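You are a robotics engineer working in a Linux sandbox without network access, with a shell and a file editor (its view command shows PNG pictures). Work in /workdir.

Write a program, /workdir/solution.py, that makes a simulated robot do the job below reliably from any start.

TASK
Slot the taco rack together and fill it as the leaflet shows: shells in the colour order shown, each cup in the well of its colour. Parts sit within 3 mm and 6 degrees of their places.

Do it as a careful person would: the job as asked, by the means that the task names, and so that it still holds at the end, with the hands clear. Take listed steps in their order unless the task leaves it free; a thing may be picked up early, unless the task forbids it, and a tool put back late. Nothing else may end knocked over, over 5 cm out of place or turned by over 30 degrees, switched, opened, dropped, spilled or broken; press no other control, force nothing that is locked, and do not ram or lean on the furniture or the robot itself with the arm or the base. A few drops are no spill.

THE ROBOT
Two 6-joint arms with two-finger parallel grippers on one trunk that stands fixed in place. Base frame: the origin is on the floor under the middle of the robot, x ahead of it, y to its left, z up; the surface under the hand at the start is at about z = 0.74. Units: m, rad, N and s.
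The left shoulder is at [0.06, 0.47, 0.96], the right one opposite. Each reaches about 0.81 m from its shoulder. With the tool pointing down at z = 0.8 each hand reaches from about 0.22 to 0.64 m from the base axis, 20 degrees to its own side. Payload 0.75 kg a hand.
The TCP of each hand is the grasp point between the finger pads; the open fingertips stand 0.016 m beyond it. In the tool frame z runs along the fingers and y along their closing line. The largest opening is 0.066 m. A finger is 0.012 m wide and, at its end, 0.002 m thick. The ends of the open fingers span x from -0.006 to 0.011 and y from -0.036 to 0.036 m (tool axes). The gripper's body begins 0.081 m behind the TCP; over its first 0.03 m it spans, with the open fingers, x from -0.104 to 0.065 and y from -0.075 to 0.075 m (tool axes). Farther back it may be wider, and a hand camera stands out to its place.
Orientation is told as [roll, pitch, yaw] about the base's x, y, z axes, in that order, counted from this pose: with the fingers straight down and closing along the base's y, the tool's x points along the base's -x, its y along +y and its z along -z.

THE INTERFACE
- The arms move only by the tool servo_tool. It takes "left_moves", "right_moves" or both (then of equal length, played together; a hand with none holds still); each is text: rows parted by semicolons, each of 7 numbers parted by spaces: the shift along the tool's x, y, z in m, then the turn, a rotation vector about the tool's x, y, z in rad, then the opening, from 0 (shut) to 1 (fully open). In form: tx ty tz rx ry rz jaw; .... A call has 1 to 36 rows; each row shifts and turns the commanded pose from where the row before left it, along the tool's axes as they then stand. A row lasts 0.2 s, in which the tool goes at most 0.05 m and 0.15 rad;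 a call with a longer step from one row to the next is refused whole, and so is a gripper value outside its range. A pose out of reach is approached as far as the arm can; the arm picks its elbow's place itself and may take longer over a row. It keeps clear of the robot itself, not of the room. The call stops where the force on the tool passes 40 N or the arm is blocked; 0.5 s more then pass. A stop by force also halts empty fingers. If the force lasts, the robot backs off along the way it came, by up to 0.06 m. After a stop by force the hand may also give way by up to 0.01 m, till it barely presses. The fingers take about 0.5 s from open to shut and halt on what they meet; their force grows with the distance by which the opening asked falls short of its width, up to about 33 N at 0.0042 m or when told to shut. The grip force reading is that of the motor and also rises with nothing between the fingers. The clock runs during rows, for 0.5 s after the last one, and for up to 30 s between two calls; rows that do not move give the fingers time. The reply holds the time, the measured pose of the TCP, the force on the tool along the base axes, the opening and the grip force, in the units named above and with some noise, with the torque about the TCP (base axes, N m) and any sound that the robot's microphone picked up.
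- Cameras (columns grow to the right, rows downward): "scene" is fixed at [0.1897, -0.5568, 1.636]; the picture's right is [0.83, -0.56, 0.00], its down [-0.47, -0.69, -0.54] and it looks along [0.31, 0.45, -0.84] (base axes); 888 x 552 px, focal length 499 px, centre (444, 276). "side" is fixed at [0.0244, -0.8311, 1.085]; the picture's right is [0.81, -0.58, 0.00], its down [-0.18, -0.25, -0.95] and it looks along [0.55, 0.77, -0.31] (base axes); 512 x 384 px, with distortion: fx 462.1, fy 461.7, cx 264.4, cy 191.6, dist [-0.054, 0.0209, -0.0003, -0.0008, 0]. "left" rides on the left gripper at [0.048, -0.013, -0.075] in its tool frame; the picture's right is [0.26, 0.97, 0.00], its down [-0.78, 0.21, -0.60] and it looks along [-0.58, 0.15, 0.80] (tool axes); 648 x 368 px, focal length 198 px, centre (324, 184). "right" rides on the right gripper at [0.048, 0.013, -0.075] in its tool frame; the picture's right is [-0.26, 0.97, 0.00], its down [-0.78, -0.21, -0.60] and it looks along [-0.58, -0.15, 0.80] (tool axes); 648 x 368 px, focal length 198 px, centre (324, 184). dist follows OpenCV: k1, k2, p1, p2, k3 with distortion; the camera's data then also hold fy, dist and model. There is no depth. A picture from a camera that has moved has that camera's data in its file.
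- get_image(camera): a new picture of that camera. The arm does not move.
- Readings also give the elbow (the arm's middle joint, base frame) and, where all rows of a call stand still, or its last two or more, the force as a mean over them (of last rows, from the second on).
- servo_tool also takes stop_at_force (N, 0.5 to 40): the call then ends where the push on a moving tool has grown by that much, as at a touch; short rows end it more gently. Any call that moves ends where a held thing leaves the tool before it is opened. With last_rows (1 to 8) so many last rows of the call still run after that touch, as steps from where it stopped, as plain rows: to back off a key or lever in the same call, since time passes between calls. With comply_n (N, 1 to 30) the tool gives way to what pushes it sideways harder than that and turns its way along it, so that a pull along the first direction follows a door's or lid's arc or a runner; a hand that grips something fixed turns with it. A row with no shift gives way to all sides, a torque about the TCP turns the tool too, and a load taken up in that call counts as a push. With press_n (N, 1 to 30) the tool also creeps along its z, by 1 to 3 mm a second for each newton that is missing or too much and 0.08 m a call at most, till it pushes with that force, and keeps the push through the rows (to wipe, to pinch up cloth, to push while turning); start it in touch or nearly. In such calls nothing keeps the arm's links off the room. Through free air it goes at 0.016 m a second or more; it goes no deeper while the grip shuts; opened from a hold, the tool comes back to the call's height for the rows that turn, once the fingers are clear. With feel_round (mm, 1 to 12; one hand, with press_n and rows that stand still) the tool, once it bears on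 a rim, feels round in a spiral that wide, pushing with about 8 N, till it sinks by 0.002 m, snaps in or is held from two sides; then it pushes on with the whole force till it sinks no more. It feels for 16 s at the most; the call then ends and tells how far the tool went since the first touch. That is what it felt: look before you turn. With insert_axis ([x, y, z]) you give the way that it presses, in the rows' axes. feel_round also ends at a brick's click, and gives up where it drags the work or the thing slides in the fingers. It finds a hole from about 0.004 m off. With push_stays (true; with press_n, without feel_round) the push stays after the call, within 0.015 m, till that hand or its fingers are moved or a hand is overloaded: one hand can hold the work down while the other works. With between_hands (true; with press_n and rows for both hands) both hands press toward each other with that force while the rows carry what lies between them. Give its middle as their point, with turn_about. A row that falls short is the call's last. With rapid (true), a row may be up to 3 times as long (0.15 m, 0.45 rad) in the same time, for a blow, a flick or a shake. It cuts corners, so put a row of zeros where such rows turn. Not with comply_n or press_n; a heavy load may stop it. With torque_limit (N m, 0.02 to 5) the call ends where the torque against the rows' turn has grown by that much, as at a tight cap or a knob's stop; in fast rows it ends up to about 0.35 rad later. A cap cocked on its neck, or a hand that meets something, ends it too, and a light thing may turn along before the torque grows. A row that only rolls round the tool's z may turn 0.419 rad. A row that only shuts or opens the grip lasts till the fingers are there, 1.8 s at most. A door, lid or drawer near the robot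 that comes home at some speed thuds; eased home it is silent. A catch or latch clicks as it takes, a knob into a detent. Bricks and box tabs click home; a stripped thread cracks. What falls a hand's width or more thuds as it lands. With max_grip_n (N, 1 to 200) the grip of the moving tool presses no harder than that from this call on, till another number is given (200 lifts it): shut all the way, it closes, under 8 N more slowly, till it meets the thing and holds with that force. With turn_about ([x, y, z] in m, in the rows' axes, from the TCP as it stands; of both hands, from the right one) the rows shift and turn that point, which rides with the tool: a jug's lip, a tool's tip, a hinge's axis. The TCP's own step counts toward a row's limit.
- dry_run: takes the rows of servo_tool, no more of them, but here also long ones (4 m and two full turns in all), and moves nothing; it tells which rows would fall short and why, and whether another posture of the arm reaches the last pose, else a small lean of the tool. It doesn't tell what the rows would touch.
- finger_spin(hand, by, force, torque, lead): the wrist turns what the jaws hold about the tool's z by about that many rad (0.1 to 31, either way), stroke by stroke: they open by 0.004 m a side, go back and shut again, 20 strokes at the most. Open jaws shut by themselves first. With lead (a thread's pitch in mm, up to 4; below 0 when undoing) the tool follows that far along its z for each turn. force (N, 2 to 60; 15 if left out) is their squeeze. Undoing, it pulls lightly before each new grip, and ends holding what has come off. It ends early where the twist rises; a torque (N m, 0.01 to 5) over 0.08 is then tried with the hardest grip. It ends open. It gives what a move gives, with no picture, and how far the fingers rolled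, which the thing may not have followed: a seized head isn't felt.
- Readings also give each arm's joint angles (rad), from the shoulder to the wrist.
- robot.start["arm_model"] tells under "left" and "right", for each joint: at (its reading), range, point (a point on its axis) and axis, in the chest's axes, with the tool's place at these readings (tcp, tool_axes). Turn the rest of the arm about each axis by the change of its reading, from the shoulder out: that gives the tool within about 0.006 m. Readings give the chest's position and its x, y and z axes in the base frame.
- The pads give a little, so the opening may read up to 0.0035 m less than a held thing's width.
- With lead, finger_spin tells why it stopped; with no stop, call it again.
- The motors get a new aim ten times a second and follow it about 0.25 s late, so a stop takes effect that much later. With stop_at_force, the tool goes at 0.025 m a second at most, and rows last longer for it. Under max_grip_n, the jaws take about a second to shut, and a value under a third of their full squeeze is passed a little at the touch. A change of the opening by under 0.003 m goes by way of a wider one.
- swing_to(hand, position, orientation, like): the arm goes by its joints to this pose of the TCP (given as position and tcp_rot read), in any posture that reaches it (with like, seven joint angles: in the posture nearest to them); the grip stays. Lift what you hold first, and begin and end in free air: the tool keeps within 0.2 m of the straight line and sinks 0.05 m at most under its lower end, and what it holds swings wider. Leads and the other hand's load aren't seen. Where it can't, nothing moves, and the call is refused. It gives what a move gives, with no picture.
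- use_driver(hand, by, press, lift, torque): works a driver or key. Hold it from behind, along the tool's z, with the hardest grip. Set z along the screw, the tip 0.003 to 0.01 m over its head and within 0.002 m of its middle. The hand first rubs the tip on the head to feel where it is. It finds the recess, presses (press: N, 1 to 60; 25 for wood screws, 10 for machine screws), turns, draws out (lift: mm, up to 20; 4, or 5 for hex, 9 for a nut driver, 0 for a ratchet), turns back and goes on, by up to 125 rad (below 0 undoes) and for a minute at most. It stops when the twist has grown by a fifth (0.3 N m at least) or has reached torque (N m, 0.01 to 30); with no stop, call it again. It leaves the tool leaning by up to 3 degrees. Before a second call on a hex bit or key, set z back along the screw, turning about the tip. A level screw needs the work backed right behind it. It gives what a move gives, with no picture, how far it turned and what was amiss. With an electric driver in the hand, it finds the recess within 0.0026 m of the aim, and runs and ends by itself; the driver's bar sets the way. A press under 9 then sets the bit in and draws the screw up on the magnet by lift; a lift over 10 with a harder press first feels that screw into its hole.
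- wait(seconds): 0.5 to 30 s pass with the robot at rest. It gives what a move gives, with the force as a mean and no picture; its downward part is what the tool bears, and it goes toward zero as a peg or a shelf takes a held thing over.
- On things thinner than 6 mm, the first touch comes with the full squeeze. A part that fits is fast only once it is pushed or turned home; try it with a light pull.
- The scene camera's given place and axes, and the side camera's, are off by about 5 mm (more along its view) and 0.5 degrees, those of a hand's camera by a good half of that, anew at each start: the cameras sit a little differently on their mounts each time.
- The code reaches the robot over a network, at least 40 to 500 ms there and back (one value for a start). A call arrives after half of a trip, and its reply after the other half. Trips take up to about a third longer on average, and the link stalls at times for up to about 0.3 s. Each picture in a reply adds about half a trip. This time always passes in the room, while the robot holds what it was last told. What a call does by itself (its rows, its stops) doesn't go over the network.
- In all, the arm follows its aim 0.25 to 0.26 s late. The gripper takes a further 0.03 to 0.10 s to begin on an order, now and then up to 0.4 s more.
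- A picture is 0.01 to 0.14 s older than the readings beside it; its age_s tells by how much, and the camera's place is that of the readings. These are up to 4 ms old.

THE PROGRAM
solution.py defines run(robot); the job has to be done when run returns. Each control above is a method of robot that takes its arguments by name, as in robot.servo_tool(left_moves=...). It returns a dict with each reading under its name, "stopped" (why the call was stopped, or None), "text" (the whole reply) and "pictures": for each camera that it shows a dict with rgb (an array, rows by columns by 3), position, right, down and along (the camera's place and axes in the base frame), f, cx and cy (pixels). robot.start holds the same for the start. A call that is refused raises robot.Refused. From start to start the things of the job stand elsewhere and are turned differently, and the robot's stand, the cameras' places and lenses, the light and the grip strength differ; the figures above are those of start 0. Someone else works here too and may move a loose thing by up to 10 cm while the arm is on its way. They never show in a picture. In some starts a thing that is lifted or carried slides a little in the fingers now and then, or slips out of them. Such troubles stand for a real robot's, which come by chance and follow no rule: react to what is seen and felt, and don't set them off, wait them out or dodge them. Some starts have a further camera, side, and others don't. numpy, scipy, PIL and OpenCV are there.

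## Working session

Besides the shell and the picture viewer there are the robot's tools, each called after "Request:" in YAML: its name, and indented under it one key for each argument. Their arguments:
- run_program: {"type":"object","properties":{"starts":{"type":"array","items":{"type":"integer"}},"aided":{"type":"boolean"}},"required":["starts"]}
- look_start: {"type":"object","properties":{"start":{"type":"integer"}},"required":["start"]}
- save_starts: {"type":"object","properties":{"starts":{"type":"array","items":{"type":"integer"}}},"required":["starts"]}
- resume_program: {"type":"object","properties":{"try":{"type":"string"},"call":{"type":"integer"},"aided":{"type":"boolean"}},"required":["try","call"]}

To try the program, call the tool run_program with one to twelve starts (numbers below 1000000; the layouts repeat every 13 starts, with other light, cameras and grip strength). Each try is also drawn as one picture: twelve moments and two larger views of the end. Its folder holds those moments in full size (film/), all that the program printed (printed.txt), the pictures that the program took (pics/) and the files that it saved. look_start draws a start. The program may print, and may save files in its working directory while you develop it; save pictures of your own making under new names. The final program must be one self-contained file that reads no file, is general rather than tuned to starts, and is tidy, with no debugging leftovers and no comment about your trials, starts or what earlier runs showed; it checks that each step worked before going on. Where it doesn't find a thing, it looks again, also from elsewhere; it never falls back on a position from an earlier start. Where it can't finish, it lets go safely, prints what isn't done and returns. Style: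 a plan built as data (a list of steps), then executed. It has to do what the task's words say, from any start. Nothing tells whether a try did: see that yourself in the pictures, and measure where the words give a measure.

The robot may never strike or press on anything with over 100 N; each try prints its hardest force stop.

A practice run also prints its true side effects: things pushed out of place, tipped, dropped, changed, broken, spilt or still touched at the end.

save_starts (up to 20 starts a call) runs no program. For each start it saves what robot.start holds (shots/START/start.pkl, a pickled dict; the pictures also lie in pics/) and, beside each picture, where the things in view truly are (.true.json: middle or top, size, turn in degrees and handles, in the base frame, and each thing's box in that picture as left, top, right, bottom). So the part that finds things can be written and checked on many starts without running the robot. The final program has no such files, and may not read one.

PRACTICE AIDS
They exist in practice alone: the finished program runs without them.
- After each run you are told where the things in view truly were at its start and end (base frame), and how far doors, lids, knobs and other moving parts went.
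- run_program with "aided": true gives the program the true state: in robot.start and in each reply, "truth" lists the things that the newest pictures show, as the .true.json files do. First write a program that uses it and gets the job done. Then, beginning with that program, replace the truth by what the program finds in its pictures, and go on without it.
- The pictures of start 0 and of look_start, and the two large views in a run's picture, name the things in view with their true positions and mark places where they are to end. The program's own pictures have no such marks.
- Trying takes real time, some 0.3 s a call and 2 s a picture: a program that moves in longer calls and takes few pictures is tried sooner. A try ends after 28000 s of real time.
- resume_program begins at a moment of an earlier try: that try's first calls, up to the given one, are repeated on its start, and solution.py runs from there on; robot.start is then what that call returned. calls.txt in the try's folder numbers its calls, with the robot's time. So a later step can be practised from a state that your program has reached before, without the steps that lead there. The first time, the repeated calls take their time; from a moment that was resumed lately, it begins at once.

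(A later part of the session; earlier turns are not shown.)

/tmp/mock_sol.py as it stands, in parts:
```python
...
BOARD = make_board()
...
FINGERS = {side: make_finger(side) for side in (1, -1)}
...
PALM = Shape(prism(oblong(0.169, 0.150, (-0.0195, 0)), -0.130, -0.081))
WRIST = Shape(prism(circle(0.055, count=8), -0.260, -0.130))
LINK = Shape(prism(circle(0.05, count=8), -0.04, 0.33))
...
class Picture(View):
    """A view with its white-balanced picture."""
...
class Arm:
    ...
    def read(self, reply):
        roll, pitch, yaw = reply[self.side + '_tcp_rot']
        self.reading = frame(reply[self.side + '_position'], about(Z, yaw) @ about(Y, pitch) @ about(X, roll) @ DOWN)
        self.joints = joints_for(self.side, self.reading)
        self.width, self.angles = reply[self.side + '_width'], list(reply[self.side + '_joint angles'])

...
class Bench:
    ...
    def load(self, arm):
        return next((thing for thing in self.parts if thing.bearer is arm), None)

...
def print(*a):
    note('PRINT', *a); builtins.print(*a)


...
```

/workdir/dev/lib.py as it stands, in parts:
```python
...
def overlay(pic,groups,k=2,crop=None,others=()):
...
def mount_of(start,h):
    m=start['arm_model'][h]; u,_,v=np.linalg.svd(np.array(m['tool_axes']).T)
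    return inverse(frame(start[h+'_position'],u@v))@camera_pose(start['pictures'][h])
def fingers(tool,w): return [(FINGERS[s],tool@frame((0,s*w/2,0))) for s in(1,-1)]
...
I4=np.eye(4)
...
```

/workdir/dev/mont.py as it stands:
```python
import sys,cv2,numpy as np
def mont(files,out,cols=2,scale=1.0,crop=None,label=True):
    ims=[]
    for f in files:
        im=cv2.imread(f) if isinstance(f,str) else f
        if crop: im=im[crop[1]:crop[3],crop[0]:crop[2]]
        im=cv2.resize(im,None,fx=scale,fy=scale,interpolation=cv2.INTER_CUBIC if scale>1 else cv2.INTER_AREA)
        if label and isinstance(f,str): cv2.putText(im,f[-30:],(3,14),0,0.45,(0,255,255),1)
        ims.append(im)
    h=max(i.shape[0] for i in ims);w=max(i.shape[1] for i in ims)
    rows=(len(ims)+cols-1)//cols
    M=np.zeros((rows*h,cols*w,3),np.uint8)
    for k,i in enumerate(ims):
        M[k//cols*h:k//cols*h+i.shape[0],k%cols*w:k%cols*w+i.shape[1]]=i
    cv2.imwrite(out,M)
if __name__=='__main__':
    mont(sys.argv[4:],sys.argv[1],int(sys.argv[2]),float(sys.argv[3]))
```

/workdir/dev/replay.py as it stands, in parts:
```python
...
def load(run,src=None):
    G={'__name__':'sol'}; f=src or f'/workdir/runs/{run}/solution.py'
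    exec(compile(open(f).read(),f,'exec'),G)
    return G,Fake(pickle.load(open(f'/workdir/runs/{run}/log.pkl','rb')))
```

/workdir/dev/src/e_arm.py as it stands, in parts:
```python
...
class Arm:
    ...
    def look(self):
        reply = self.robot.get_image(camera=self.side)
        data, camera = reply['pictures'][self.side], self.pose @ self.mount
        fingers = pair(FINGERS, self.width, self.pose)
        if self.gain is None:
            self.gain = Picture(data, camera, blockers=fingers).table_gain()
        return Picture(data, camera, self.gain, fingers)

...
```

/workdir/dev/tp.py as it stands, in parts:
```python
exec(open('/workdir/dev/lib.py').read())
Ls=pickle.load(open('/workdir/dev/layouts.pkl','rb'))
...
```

```bash
cd /workdir; cat > dev/lg.py <<'E'
exec(open('/workdir/dev/lib.py').read())
def log(run): return pickle.load(open(f'/workdir/runs/{run}/log.pkl','rb'))
def dec(d): return {**d,'rgb':cv2.imdecode(d['rgb'],1)} if np.ndim(d['rgb'])<3 else d
NAMED = {'f1': FINGERS[1], 'f-1': FINGERS[-1], 'palm': PALM, 'wrist': WRIST, 'link': LINK}
KINDS={k.name:k for k in globals().copy().values() if isinstance(k,Kind)}
def views(run): return pickle.load(open(f'/workdir/runs/{run}/views.pkl','rb'))
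def vp(L,v): return Picture(dec(L[v['call']][2]['pictures'][v['camera']]),v['pose'],v['gain'],[(NAMED[k],p) for k,p in v['blockers']])
def vdraw(L,v,k=1.0,crop=None):
    p=vp(L,v); B=[(KINDS[n].shape,q) for n,q in v['things']]
    im=overlay(p,[([(B[v['thing']][0],I4)],B[v['thing']][1],(0,255,0)),([(BOARD,I4)],B[0][1],(255,0,255))],k,crop,B)
    cv2.putText(im,'%d %s %s'%(v['call'],v['camera'],v['tag']),(3,14),0,.5,(0,255,255),1); return im
def raw(L,c):
    (cam,d),=L[c][2]['pictures'].items(); im=dec(d)['rgb'][...,::-1].copy(); cv2.putText(im,'%d %s'%(c,cam),(3,14),0,.5,(0,255,255),1); return im
E
python - <<'E'
exec(open('/workdir/dev/lg.py').read())
for n in (0,2,3,4,5,6,7,8,10):
    L=log(f'009_start{n}'); c=0
    for i,(name,k,r) in enumerate(L):
        if 'out of reach' in r['text']:
            side=list(k)[0].split('_')[0]
            print(n,i,side,len(k[side+'_moves'].split(';')),[l[:230] for l in r['text'].split('\n') if 'out of reach' in l],r[side+'_joint angles'],'prev',[x[2][side+'_joint angles'] for x in L[:i] if side+'_joint angles' in x[2]][-1]); c+=1
            if c>=1+(n==4): break
E
grep -n "pick\|shut\|meas\|put\|SOUND\|STOP\|let go" runs/009_start1/notes.txt | cut -c1-200 | head -20; grep -n "pick\|shut\|meas\|put\|SOUND\|STOP\|let go" runs/009_start4/notes.txt | cut -c1-200 | head -8
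```

```text
0 32 right 33 ["right hand out of reach, approached as far as the arm can: row 17 (row 17: the arm can't take that pose from this posture; short by 0.005 m and 0.017 rad)"] [0.602, 0.019, 0.0, 2.061, -0.443, 0.103, 0.311] prev [1.115, 0.522, 0.0, 1.847, -1.34, 0.913, 1.646]
2 48 right 29 ['right hand out of reach, approached as far as the arm can: row 13 (row 13: joint 4 at its end (1 is at the shoulder); short by 0.011 m and 0.052 rad)'] [0.469, 0.468, 0.0, 1.841, -2.979, 0.093, 2.667] prev [0.979, 0.527, 0.0, 1.815, -1.309, 0.929, 1.618]
3 32 right 28 ['right hand out of reach, approached as far as the arm can: row 13 (row 13: joint 4 at its end (1 is at the shoulder); short by 0.008 m and 0.087 rad)'] [0.62, 0.515, 0.0, 1.843, -3.03, 0.152, 2.7] prev [1.105, 0.529, 0.0, 1.82, -1.328, 0.92, 1.621]
4 32 right 27 ["right hand out of reach, approached as far as the arm can: row 14 (row 14: the arm can't take that pose from this posture; short by 0.019 m and 0.017 rad)"] [0.539, 0.138, 0.0, 2.035, -0.246, 0.058, 0.557] prev [0.97, 0.482, 0.0, 1.705, -1.026, 0.852, 1.784]
4 414 left 9 ['left hand out of reach, approached as far as the arm can: row 6 (row 6: the arm would meet the other arm; short by 0.007 m and 0.0 rad)'] [0.75, 0.787, 0.0, 1.166, 0.122, 1.278, 0.703] prev [0.747, 0.822, 0.0, 1.18, 0.133, 1.218, 0.688]
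5 38 right 32 ['right hand out of reach, approached as far as the arm can: row 15 (row 15: joint 4 at its end (1 is at the shoulder); short by 0.008 m and 0.07 rad)'] [0.555, 0.281, 0.0, 2.065, -3.033, 0.143, 2.702] prev [1.119, 0.422, 0.0, 2.03, -1.351, 0.941, 1.761]
6 106 right 27 ["right hand out of reach, approached as far as the arm can: row 14 (row 14: the arm can't take that pose from this posture; short by 0.009 m and 0.07 rad)"] [0.637, 0.04, 0.0, 2.117, 0.134, 0.136, -0.229] prev [1.114, 0.386, 0.0, 1.829, -1.042, 0.85, 1.307]
7 16 left 26 ["left hand out of reach, approached as far as the arm can: row 12 (row 12: the arm can't take that pose from this posture; short by 0.022 m and 0.052 rad)"] [0.976, 0.194, 0.0, 2.101, 1.004, 0.038, -0.702] prev [0.466, 0.316, 0.0, 2.0, 1.082, 0.883, -1.485]
8 64 right 36 ["right hand out of reach, approached as far as the arm can: row 18 (row 18: the arm can't take that pose from this posture; short by 0.019 m and 0.017 rad)"] [0.538, 0.18, 0.0, 1.932, -1.101, 0.021, 0.819] prev [1.089, 0.468, 0.0, 1.939, -1.333, 0.941, 1.7]
10 42 left 24 ['left hand out of reach, approached as far as the arm can: row 9 (row 9: joint 4 at its end (1 is at the shoulder); short by 0.006 m and 0.052 rad)'] [0.73, 0.419, 0.0, 1.963, -3.021, 0.12, 2.714] prev [1.012, 0.394, 0.0, 2.07, -1.887, 0.557, 1.765]
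41:[52 186s] pick yellow shell right cost 0.00 grip 48 [ 29.4 -11.8]
45:[60 222s] SOUND heard: crash
46:[60 222s]   shut 0.00 [ 0.1 -1.4 -1. ][-0.2  0.1 -0.1]
47:[62 224s]   meas yellow shell 1 sup 0.00 d [0. 0. 0.][0. 0. 0.]  T[242  35  40] y9 t0 B T[0 2 0] y0 t0
48:[62 224s] put down yellow shell [24.   5.5]
49:[64 230s] let go
50:[67 234s] pick red cup right cost 2.25 grip 3 [46.9  2.7]
56:[75 250s]   shut 54.80 [-0.4  0.6  1.5][-0.  -0.2  0.1]
57:[77 252s]   meas red cup 1 sup 0.47 d [ 0.7  0.  -1.6][0.4 0.1 0.2]  T[1 0 1] y-0 t1 B T[0 2 0] y0 t0
58:[77 252s] put down red cup [ 31.5 -29.5]
59:[79 260s] let go
63:[90 284s]   shut 14.10 [0.6 0.9 3.3][ 0.2 -0.3 -0.6]
70:[104 309s]   shut 22.20 [-0.   0.6  3.2][ 0.3 -0.1 -0. ]
77:[115 324s] pick cross foot left cost 0.18 grip 4 [57.4 16.3]
85:[121 349s] pick cross foot left cost 0.18 grip 4 [57.4 16.3]
93:[125 378s] pick cross foot left cost 0.18 grip 4 [57.4 16.3]
101:[129 407s] pick cross foot left cost 0.18 grip 4 [57.4 16.3]
109:[133 436s] pick cross foot left cost 0.18 grip 4 [57.4 16.3]
50:[70 236s] pick yellow shell left cost 0.00 grip 48 [32.8 -6.2]
54:[79 281s]   shut 1.40 [ 1.5  0.7 -1.3][ 0.4 -0.2  0.2]
55:[81 284s]   meas yellow shell 1 sup 0.80 d [-0.7  0.8 -0.3][1.  0.5 0.2]  T[ 6  1 -2] y-1 t0 B T[-8 -3  0] y-1 t0
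56:[81 284s] put down yellow shell [24.  -9.5]
57:[83 293s] let go
58:[86 299s] pick red cup right cost 0.00 grip 1 [ 44. -11.]
62:[97 328s]   shut 54.60 [-0.1 -0.4 -0.3][ 0.2  0.1 -0. ]
63:[99 330s]   meas red cup 1 sup 0.60 d [ 8.2 -1.9 -4.4][-0.5  1.6  0.2]  T[ 9 -8 -4] y0 t0 B T[-8 -3  0] y-1 t0
```

```bash
cd /workdir; python - <<'E'
exec(open('/workdir/dev/lg.py').read())
for n,cs,side in ((1,(59,60,61,75,90),'right'),(4,(78,79,80),'left'),(4,(97,),'right')):
    L=log(f'009_start{n}')
    for c in cs:
        r=L[c][2]; print(n,c,r[side+'_width'],r[side+'_finger_force'],r[side+'_force'],r['clock'])
L=log('009_start1'); V=views('009_start1'); L4=log('009_start4'); V4=views('009_start4')
ims=[vdraw(L,v) for v in V if 52<v['call']<=62]+[vdraw(L4,v) for v in V4 if 70<v['call']<=81][1:]+[vdraw(L,v) for v in V if v['call']==77]
mont(ims,'dev/v/a.png',2)
E
sed -n 28,100p runs/009_start1/notes.txt | cut -c1-190 | grep -v "cand \(yel\|pur\)" | head -62
```

```text
1 59 0.02 0.0 [-0.7, 0.9, 1.2] 220.8
1 60 0.0 26.6 [1.0, -0.6, 1.0] 222.0
1 61 0.0 26.2 [0.8, 0.0, -2.2] 224.1
1 75 0.0548 33.3 [-1.1, -1.1, 4.4] 250.3
1 90 0.0141 32.8 [-4.0, -2.2, 5.9] 283.5
4 78 0.0199 0.1 [-0.2, -0.7, 1.7] 280.1
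4 79 0.0014 30.2 [-2.4, 3.4, 1.9] 281.4
4 80 0.0014 29.9 [1.0, -1.7, -3.0] 283.6
4 97 0.0546 29.8 [-1.8, 0.0, 4.0] 327.8
[45 149s] offsets [ 16.7  -4.    6.2 -41.3  -7.5 -15.8] [-12.6  -1.    1.1  27.3   2.2   6.3] [0.6 1.1 0.7 0.9 0.8 0.8 0.7 1.  0.6 0.6]
[47 156s] STEP bring the board within reach
[49 158s]   cand holder 0.68 [58 18] T? | 0.38 [63 18] T? | 0.23 [57 11] T?
[49 158s]   cand leaflet 0.48 [73 -6] T? | 0.38 [ 73 -17] T? | 0.29 [ 59 -64] T?
[49 158s]   cand red cup 0.33 [47  3] T[ 2 -1  0] y-0 t0 | 0.21 [ 66 -23] T[ 193 -261    0] y-0 t0 | 0.20 [ 49 -57] T[  18 -599    0] y-0 t0
[49 158s]   cand green cup 0.77 [ 57 -34] T[ 1 -3  0] y0 t0
[52 186s]   cand leaflet 0.48 [73 -6] T? | 0.39 [ 73 -17] T? | 0.34 [ 59 -64] T?
[52 186s]   cand red cup 0.46 [47  3] T[2 0 0] y-0 t0 | 0.37 [47  2] T[ 2 -8  0] y-0 t0
[52 186s] haul (33.1, array([33.5, -5.5]), -110, 'right', (0.038, np.float64(1.0)), 14, ['yellow shell', 'red cup'])
[52 186s] pick yellow shell right cost 0.00 grip 48 [ 29.4 -11.8]
[54 212s]   fit r yellow shell merit 0.75 sup 0.81 91 [-0.4  3.3 -0.2][-0.  -0.   0.5] T[ 2 -2 -1] y-1 t0
[56 215s]   fit r yellow shell merit 0.84 sup 0.96 99 [-0.2 -0.1 -0.1][-0.  -0.1  0.3] T[ 2 -2 -1] y-0 t0
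[58 219s]   settle r 2 [-0.2  0.4  0.2][ 0.2 -0.   0. ] bias [0.9 0.6 2.1][ 0.3 -0.1  0.2]
[60 222s] SOUND heard: crash
[60 222s]   shut 0.00 [ 0.1 -1.4 -1. ][-0.2  0.1 -0.1]
[62 224s]   meas yellow shell 1 sup 0.00 d [0. 0. 0.][0. 0. 0.]  T[242  35  40] y9 t0 B T[0 2 0] y0 t0
[62 224s] put down yellow shell [24.   5.5]
[64 230s] let go
[67 234s] pick red cup right cost 2.25 grip 3 [46.9  2.7]
[69 239s]   fit r red cup merit 0.57 sup 0.58 62 [-1.  -0.7 -0.1][-0.  -0.  -0.5] T[ 0 -1  0] y-0 t0
[71 241s]   fit r red cup merit 0.51 sup 0.49 74 [ 0.  -0.7  0.4][ 0.  -0.1  0. ] T[ 0 -1  0] y-0 t0
[71 241s]   cand red cup 0.48 [47  3] T[ 0 -2  0] y-0 t0
[71 241s]   fit r red cup merit 0.50 sup 0.47 70 [-0.  -0.   0.4][ 0.  -0.  -0.1] T[ 0 -2  0] y-0 t0
[73 246s]   settle r 2 [0.1 0.3 0.4][ 0.1 -0.2  0. ] bias [1.6 1.4 5.3][ 0.5 -0.4  0.1]
[75 250s]   shut 54.80 [-0.4  0.6  1.5][-0.  -0.2  0.1]
[77 252s]   meas red cup 1 sup 0.47 d [ 0.7  0.  -1.6][0.4 0.1 0.2]  T[1 0 1] y-0 t1 B T[0 2 0] y0 t0
[77 252s] put down red cup [ 31.5 -29.5]
[79 260s] let go
[84 273s]   fit r board merit 0.85 sup 0.97 357 [-0.4  0.9 -0.7][-0.1  0.  -0. ] T[-1  2 -1] y0 t0
[86 275s]   fit r board merit 0.81 sup 0.96 437 [-0.  -0.6 -0.3][-0.1 -0.1  0. ] T[0 2 0] y0 t0
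[88 280s]   settle r 2 [0.4 0.3 0.7][ 0.2 -0.3  0.1] bias [2.8 0.7 2.9][ 0.1 -0.3  0.1]
[90 284s]   shut 14.10 [0.6 0.9 3.3][ 0.2 -0.3 -0.6]
[92 287s]   fit r board merit 0.79 sup 0.96 416 [ 0.8 -0.7 -0.6][-0.1  0.1 -0.4] T[-1  2 -1] y0 t0
[97 293s]   fit r board merit 0.82 sup 0.97 425 [-0.4  0.1 -0.6][-0.1  0.1 -0.1] T[-1  1 -1] y0 t0
[97 293s] haul (19.8, array([33.5, -5.5]), -108, 'right', (0.05, np.float64(0.5)), 14, [])
[99 300s]   fit r board merit 0.85 sup 0.98 415 [ 0.1 -0.1 -0.6][-0.1 -0.  -0. ] T[-1  1 -1] y0 t0
[101 303s]   fit r board merit 0.81 sup 0.94 489 [ 0.1 -0.3 -0.4][-0.1 -0.   0. ] T[-1  1  0] y0 t0
[102 306s]   settle r 1 [0.2 0.4 1.8][ 0.2 -0.1  0.3] bias [2.8 0.7 2.9][ 0.1 -0.3  0.1]
[104 309s]   shut 22.20 [-0.   0.6  3.2][ 0.3 -0.1 -0. ]
[106 312s]   fit r board merit 0.80 sup 0.95 451 [ 0.8 -0.1 -0.6][-0.  -0.1 -0.3] T[-1  1 -1] y-0 t0
[108 315s]   fit r board merit 0.77 sup 0.93 435 [ 1.1 -0.2 -1. ][-0.1  0.1 -0.5] T[-2  1 -1] y-1 t0
[110 318s]   fit r board merit 0.76 sup 0.93 440 [ 1.1 -0.3 -0.6][ 0.   0.  -0.6] T[-3  1 -1] y-0 t0
[115 324s]   fit r board merit 0.82 sup 0.95 471 [-0.6 -0.8 -0.6][-0.1 -0.1 -0.3] T[-2  1 -1] y0 t0
[115 324s] haul None
[115 324s] STEP set in the outer cross foot
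[115 324s] pick cross foot left cost 0.18 grip 4 [57.4 16.3]
[117 333s]   fit l holder merit 0.31 sup 0.45 255 [-1.8  0.1 -0.5][-0.  -0.   0.4] T[ 2  0 -1] y0 t0
[117 333s]   cand holder 0.31 [57 18] T[ 2 -1  0] y-0 t0 | 0.28 [52 18] T[-49  -1   0] y-0 t0 | 0.22 [57 11] T[-2 71  0] y-1 t0
[117 333s]   fit l holder merit 0.23 sup 0.33 139 [-0.1  0.  -0.2][-0.1  0.  -0. ] T[-2 71  0] y-1 t0
[117 333s]   fit l holder merit 0.28 sup 0.39 185 [-0.  -0.2 -0.5][-0.1 -0.   0.1] T[-49  -1   0] y-0 t0
[117 333s]   fit l holder merit 0.31 sup 0.45 254 [-0.   0.1 -0.5][-0.  -0.   0.2] T[2 0 0] y0 t0
[117 333s] PRINT set in the outer cross foot: the holder is not where it was
[121 349s]   cand holder 0.67 [58 18] T? | 0.38 [63 18] T? | 0.22 [57 11] T?
[121 349s] pick cross foot left cost 0.18 grip 4 [57.4 16.3]
[123 366s]   fit l holder merit 0.31 sup 0.44 247 [-1.5 -0.2 -0.4][0.1 0.  0.3] T[2 0 0] y0 t0
[123 366s]   cand holder 0.31 [57 18] T[ 2 -1  0] y-0 t0 | 0.28 [52 18] T[-48  -1   0] y-0 t0 | 0.23 [57 11] T[-2 71  0] y-1 t0
[123 366s]   fit l holder merit 0.22 sup 0.30 128 [ 0.3  0.2 -0. ][-0.1  0.   0.1] T[-2 71  0] y-1 t0
[123 366s]   fit l holder merit 0.28 sup 0.39 179 [-0.1 -0.2 -0.8][-0.1 -0.1  0. ] T[-49  -1  -1] y-0 t0
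[123 366s]   fit l holder merit 0.31 sup 0.44 245 [-0.1 -0.  -0.6][0.  0.  0.1] T[ 2 -1 -1] y0 t0
[123 366s] PRINT set in the outer cross foot: the holder is not where it was
[125 378s]   cand holder 0.67 [58 18] T? | 0.37 [63 18] T? | 0.22 [57 11] T?
[125 378s] pick cross foot left cost 0.18 grip 4 [57.4 16.3]
```

```bash
cd /workdir && ls dev dev/src runs | head -100 && wc -l dev/src/*.py dev/hook.py && cat dev/src/a_geo.py dev/src/b_shape.py dev/src/c_kit.py
```

```text
dev:
base.py
build.sh
e1.py
e2.py
e_common.py
fingerpics.pkl
fits.pkl
fits2.pkl
hook.py
kin.py
layouts.pkl
lg.py
lib.py
mock.py
mont.py
mounts.pkl
moves.pkl
rect.py
replay.py
src
t1.py
t10.py
t11.py
t12.py
t13.py
t14.py
t15.py
t2.py
t3.py
t4.py
t5.py
t6.py
t7.py
t8.py
t9.py
tp.py
v
v7.pkl

dev/src:
a_geo.py
b_shape.py
c_kit.py
d_vision.py
e_arm.py
f_things.py
g_plan.py
h_bench.py
i_job.py

runs:
002_start7
003_start7
004_start6
005_start19
005_start20
005_start5
005_start7
007_start20
007_start7
008_start7
009_start0
009_start1
009_start10
009_start12
009_start2
009_start3
009_start4
009_start5
009_start6
009_start7
009_start8
009_start9
  113 dev/src/a_geo.py
  120 dev/src/b_shape.py
   97 dev/src/c_kit.py
  320 dev/src/d_vision.py
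  276 dev/src/e_arm.py
  161 dev/src/f_things.py
  195 dev/src/g_plan.py
  266 dev/src/h_bench.py
  288 dev/src/i_job.py
  131 dev/hook.py
 1967 total
import itertools
from collections import namedtuple
from dataclasses import dataclass

import cv2
import numpy as np
from scipy.optimize import least_squares
from scipy.spatial.transform import Rotation

# ---------------------------------------------------------------- geometry

X, Y, Z = np.eye(3)
MM = 1e-3
DEG = np.pi / 180
SAME = np.eye(4)


def turn(vector):
    """The rotation matrix of a rotation vector."""
    return cv2.Rodrigues(np.asarray(vector, float))[0]


def about(axis, angles):
    """The rotation matrices about a unit axis, for an angle or an array of them."""
    angles, skew = np.asarray(angles)[..., None, None], np.cross(np.eye(3), axis)
    return np.eye(3) + np.sin(angles) * skew + (1 - np.cos(angles)) * (skew @ skew)


def turn_of(rotation):
    """The rotation vector of a rotation matrix."""
    axis = (rotation - rotation.T)[[2, 0, 1], [1, 2, 0]] / 2
    sine, cosine = np.linalg.norm(axis), (np.trace(rotation) - 1) / 2
    if cosine < -0.9:
        return cv2.Rodrigues(rotation)[0].ravel()
    return axis * np.arctan2(sine, cosine) / max(sine, 1e-12)


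def frame(position=(0, 0, 0), rotation=SAME[:3, :3]):
    """A pose, or an array of poses."""
    poses = np.zeros(np.broadcast_shapes(np.shape(position)[:-1], rotation.shape[:-2]) + (4, 4))
    poses[..., :3, :3], poses[..., :3, 3], poses[..., 3, 3] = rotation, position, 1
    return poses


def flat(x, y, z, yaw):
    return frame(np.stack(np.broadcast_arrays(x, y, z), -1), about(Z, yaw))


def inverse(poses):
    back = np.swapaxes(poses[..., :3, :3], -1, -2)
    return frame(-(back @ poses[..., :3, 3:])[..., 0], back)


def carry(poses, points):
    """Points as a pose places them, or as each of an array of poses does."""
    shifts = poses[:3, 3] if poses.ndim == 2 else poses[..., None, :3, 3]
    return np.asarray(points) @ np.swapaxes(poses[..., :3, :3], -1, -2) + shifts


def nudged(pose, step):
    """The pose shifted by step[:3] and turned by step[3:] about its own origin, in world axes."""
    return frame(pose[:3, 3] + step[:3], turn(step[3:]) @ pose[:3, :3])


def raised(pose, height):
    return frame(Z * height) @ pose


def gap(start, end):
    """The step that nudges start onto end."""
    return np.r_[end[:3, 3] - start[:3, 3], turn_of(end[:3, :3] @ start[:3, :3].T)]


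def between(start, end, share):
    return nudged(start, gap(start, end) * share)


def yaw_of(pose):
    return np.arctan2(pose[..., 1, 0], pose[..., 0, 0])


def lean_of(pose):
    return np.arccos(np.clip(pose[2, 2], -1, 1))


def wrap(angle, period=2 * np.pi):
    return (angle + period / 2) % period - period / 2


def unit(vectors):
    return vectors / np.maximum(np.linalg.norm(vectors, axis=-1, keepdims=True), 1e-12)


def norm(vector):
    return float(np.linalg.norm(vector))


def freedom(body, pivot, sizes):
    """Steps of a body (as columns) that come of shifts and turns of given sizes in the pivot's frame."""
    axes = pivot[:3, :3]
    steps = np.zeros((6, 6))
    steps[:3, :3] = steps[3:, 3:] = axes
    steps[:3, 3:] = np.cross(axes.T, body[:3, 3] - pivot[:3, 3]).T
    return steps * np.asarray(sizes)


def grid(x_range, y_range, pitch):
    return np.dstack(np.meshgrid(np.arange(*x_range, pitch), np.arange(*y_range, pitch))).reshape(-1, 2)


def excess(value, limit, scale):
    """A cost that grows with the square of how far the value passes the limit."""
    return (np.maximum(value - limit, 0) / scale) ** 2


# ---------------------------------------------------------------- shapes

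COMPASS = unit(np.array([way for way in itertools.product((-1, 0, 1), repeat=3) if any(way)], float))


class Shape:
    """A solid as polygons, with marks spaced along the edges that a camera can make out.

    A mark holds a point, the edge's direction, the normals of the faces on its two sides,
    the way out of its colour, and whether it shows even where it is no silhouette.
    """

    def __init__(self, faces, tone=None, lines=(), spacing=1.5 * MM, creases=True):
        faces = [np.asarray(face, float) for face in faces]
        normals = [unit(np.cross(face, np.roll(face, -1, 0)).sum(0)) for face in faces]
        self.corners = np.unique(np.vstack(faces or [np.zeros(3)]).round(6), axis=0)
        self.triangles = np.array([face[[0, i, i + 1]] for face in faces for i in range(1, len(face) - 1)])
        self.fans = np.array([len(face) - 2 for face in faces])
        self.normals = np.array(normals)
        self.radius = np.linalg.norm(self.corners, axis=1).max()
        self.bounds = np.vstack([COMPASS, *normals[:8]])
        self.extents = (self.corners @ self.bounds.T).max(0)
        sides = {}
        for face, normal in zip(faces, normals):
            for a, b in zip(face, np.roll(face, -1, 0)):
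                key = tuple(sorted((tuple(a.round(6)), tuple(b.round(6)))))
                sides.setdefault(key, []).append(normal)
        edges = [(a, b, n[0], n[1], unit(n[0] + n[1]), creases and n[0] @ n[1] < 0.5, tone, False)
                 for (a, b), n in sides.items() if tone and len(n) == 2 and n[0] @ n[1] < 0.99999]
        edges += [(a, b, normal, normal, out, True, colour, True) for a, b, normal, out, colour in lines]
        marks = []
        for a, b, *rest in edges:
            a, b = np.array(a), np.array(b)
            count = max(1, int(round(norm(b - a) / spacing)))
            marks += [(a + (b - a) * (i + 0.5) / count, (b - a) / count, *rest) for i in range(count)]
        columns = [np.array(column) for column in zip(*marks)] or [np.zeros((0, 3))] * 5 + [np.zeros(0, bool)] * 3
        self.point, self.along, self.left, self.right, self.out, self.crease, self.tone, self.painted = columns


def prism(outline, low, high, axes=(X, Y, Z)):
    """The faces of an anticlockwise outline drawn out along the third axis."""
    under, over = (np.c_[outline, np.full(len(outline), level)] @ np.array(axes) for level in (low, high))
    walls = [[under[i - 1], under[i], over[i], over[i - 1]] for i in range(len(outline))]
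    return [under[::-1], over] + walls


def plate(half, tone):
    """A flat part on edge, from the right half of its outline in mm; its origin is mid-bottom."""
    outline = np.vstack([half, np.array(half)[::-1] * [-1, 1]]) * MM
    return Shape(prism(outline, -PLATE / 2, PLATE / 2, (X, Z, -Y)), tone)


def skin(rings):
    """The faces that join rings of points, each anticlockwise seen from the next."""
    faces = [[a[i - 1], a[i], b[i], b[i - 1]] for a, b in zip(rings, rings[1:]) for i in range(len(a))]
    return faces + [rings[0][::-1], rings[-1]]


def circle(radius, centre=(0, 0), count=48):
    angles = np.arange(count) * 2 * np.pi / count
    return np.c_[np.cos(angles), np.sin(angles)] * radius + centre


def oblong(length, width, centre=(0, 0)):
    return np.array([(1, -1), (1, 1), (-1, 1), (-1, -1)]) * (length / 2, width / 2) + centre


def at_height(outline, height):
    return np.c_[outline, np.full(len(outline), height)]


def drawn(outline, height, tone):
    """The lines round a level patch of one colour."""
    points = at_height(outline, height)
    return [(a, b, Z, unit(np.cross(b - a, Z)), tone) for a, b in zip(points, np.roll(points, -1, 0))]


def hidden(eye, points, bodies, slack=1.2 * MM):
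    """Which points lie behind one of the bodies, given as (shape, pose), seen from the eye."""
    rays = points - eye
    lengths = np.linalg.norm(rays, axis=1)
    rays = rays / lengths[:, None]
    covered = np.zeros(len(points), bool)
    for shape, pose in bodies:
        centre = pose[:3, 3] - eye
        near = np.flatnonzero(~covered & (centre @ centre - (rays @ centre) ** 2 < shape.radius ** 2))
        if not len(near):
            continue
        local_eye = carry(inverse(pose), eye)
        firsts = np.cumsum(shape.fans) - shape.fans
        depths = ((shape.triangles[firsts, 0] - local_eye) * shape.normals).sum(1)
        front = depths < 0
        if not front.any():
            continue
        local = rays[near] @ pose[:3, :3]
        corners = shape.triangles[np.repeat(front, shape.fans)] - local_eye
        signs = [local @ np.cross(corners[:, i - 1], corners[:, i]).T > 0 for i in range(3)]
        inside = ((signs[0] == signs[1]) & (signs[1] == signs[2])).astype(np.uint8)
        inside = np.add.reduceat(inside, np.cumsum(shape.fans[front]) - shape.fans[front], axis=1) % 2 == 1
        slopes = np.minimum(local @ shape.normals[front].T, -1e-9)
        covered[near] = (inside & (depths[front] / slopes < lengths[near, None] - slack)).any(1)
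    return covered


def clearance(points, bodies):
    """About how far each set of points (the last but one axis) stays from the bodies."""
    least = np.ones(points.shape[:-2])
    for shape, pose in bodies:
        bounds = shape.bounds @ pose[:3, :3].T
        least = np.minimum(least, (points @ bounds.T - shape.extents - bounds @ pose[:3, 3]).max(-1).min(-1))
    return least


def spread_over(shape, spacing=0.012):
    """Points on a shape's edges, about the spacing apart."""
    shares = np.linspace(0, 1, 30)[:, None, None, None]
    points = (shape.triangles * shares + np.roll(shape.triangles, 1, 1) * (1 - shares)).reshape(-1, 3)
    return points[np.unique(np.floor(points / spacing), axis=0, return_index=True)[1]]


# ---------------------------------------------------------------- the kit, measured in m or mm

TABLE = 0.74
TABLE_FRONT = 0.17
PLATE = 5 * MM
BOARD_SIZE = (0.340, 0.146, 0.018)
BOARD_TOP = BOARD_SIZE[2]
SLOTS = (-0.149, 0.077)
SLOT_SIZE = (6 * MM, 0.102)
WELLS = {'red': (0.1285, 0.035), 'green': (0.1285, -0.035)}
WELL_RADIUS = 0.024
RING_RADIUS = 0.0305


def make_board():
    length, width, _ = BOARD_SIZE
    bend = 0.010
    quarters = circle(bend, count=16)
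    outline = np.vstack([np.roll(quarters, 4 - 4 * i, 0)[:5] + corner
                         for i, corner in enumerate(oblong(length - 2 * bend, width - 2 * bend))])
    lines = []
    for x in SLOTS:
        lines += drawn(oblong(*SLOT_SIZE, (x, 0)), BOARD_TOP, 'dark')
    for colour, centre in WELLS.items():
        lines += drawn(circle(RING_RADIUS, centre), BOARD_TOP, colour)
    return Shape(prism(outline, 0, BOARD_TOP), 'wood', lines, creases=False)


def make_cup(tone):
    profile = [(20.8, 0), (24, 11), (26.6, 27), (28, 40), (25, 40), (24.6, 35)]
    return Shape(skin([at_height(circle(r * MM, count=36), z * MM) for r, z in profile]), tone)


def make_shell(tone):
    rings, wall = [], 2.2
    for angle in np.linspace(0, np.pi, 25):
        x, z = -68 * np.cos(angle), 2.5 + 58.5 * abs(np.sin(angle)) ** 1.07
        y = 9.8 + 0.13 * z
        half = [(9.8, 0), (y, z), (y - wall, z), (10.1 - wall, wall)]
        rings.append(np.array([(x, y, z) for y, z in half] + [(x, -y, z) for y, z in half[::-1]]) * MM)
    return Shape(skin(rings), tone, creases=False)


BOARD = make_board()
FOOT = plate([(48.3, 0), (50, 1.7), (50, 36.7), (44.7, 42), (35.1, 42), (33.6, 38.9), (33.6, 22), (27.2, 22),
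              (27.2, 38.9), (25.7, 42)], 'orange')
RAIL = plate([(108, 0), (110, 3), (110, 15.7), (116.2, 15.7), (116.2, 3), (118.2, 0), (127, 0), (127, 38), (121, 44)]
             + [(bay + x, z) for bay in (75, 25) for x, z in
                ((18.3, 44), (15.4, 40.3), (11.6, 14), (-11.6, 14), (-15.4, 40.3), (-18.3, 44))], 'teal')
HOLDER = Shape(prism(oblong(0.080, 0.137), 0, 0.022))
LEAFLET = Shape(prism([(0, 0), (0.004, 0), (0.138, 0.265), (0.134, 0.265)], -0.21, 0.21, (X, Z, -Y)), 'paper', spacing=4 * MM)


def make_finger(side):
    """A finger, a little oversize, with its tip's inner edge in the plane y = 0."""
    sections = [(17, -2.5, 9.5, -0.7, 2.7), (-24, -17, 17, 2.8, 20.2), (-38, -22, 20.5, 4.3, 25),
                (-42.5, -24, 25, 4.8, 26.5), (-49, -26, 28.5, 5.3, 26.5), (-56, -28, 28, 6, 26.5),
                (-61, -28, 23, 6.3, 27), (-72, -28, 23, 6.3, 40)]
    rings = [np.array([(back, inner, z), (back, outer, z), (front, outer, z), (front, inner, z)]) * [1, side, 1] * MM
             for z, back, front, inner, outer in sections]
    return Shape(skin([ring[::side] for ring in rings]))


def make_finger_edges(side):
    """The straight edges of a finger that its hand's camera sees against the table."""
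    edges = [((-3.01, 0.26, 11.58), (-24.58, 6.23, -48.26), -X), ((9.03, 4.56, 10.41), (15.9, 19.15, -23.42), X + Y / 3),
             ((24.12, 8.71, -44.31), (23.95, 20.05, -42.66), X + Z), ((7.43, 0.01, 15.73), (-0.07, -0.2, 15.32), Z),
             ((5.98, 7.36, -55.81), (13.88, 7.56, -55.74), Z)]
    mirror = np.array([1, side, 1])
    return Shape([], lines=[(a * mirror * MM, b * mirror * MM, X - Z, out * mirror, 'grey') for a, b, out in edges],
                 spacing=0.7 * MM)


FINGERS = {side: make_finger(side) for side in (1, -1)}
FINGER_EDGES = {side: make_finger_edges(side) for side in (1, -1)}
PALM = Shape(prism(oblong(0.169, 0.150, (-0.0195, 0)), -0.130, -0.081))
WRIST = Shape(prism(circle(0.055, count=8), -0.260, -0.130))
LINK = Shape(prism(circle(0.05, count=8), -0.04, 0.33))
FURNITURE = [(Shape(prism(oblong(2, 3), TABLE - 0.04, TABLE)), SAME),
             (Shape(prism(oblong(0.6, 3, (TABLE_FRONT - 0.31, 0)), 0, 0.82)), SAME)]
PALM_POINTS = np.vstack([spread_over(PALM, 0.03), WRIST.corners])
FINGER_POINTS = np.array([(3 + side * (5 + 0.28 * back), 2 + 0.39 * back, 15.5 - back)
                          for back in np.arange(0, 70, 7) for side in (-1, 1)]) * MM


def pair(fingers, width, tool=SAME):
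    return [(shape, tool @ frame(Y * side * width / 2)) for side, shape in fingers.items()]


def hand_bodies(width, tool):
    return pair(FINGERS, width, tool) + [(PALM, tool), (WRIST, tool)]


def finger_points(width):
    return np.vstack([(FINGER_POINTS + Y * width / 2) * (1, side, 1) for side in (1, -1)])
```

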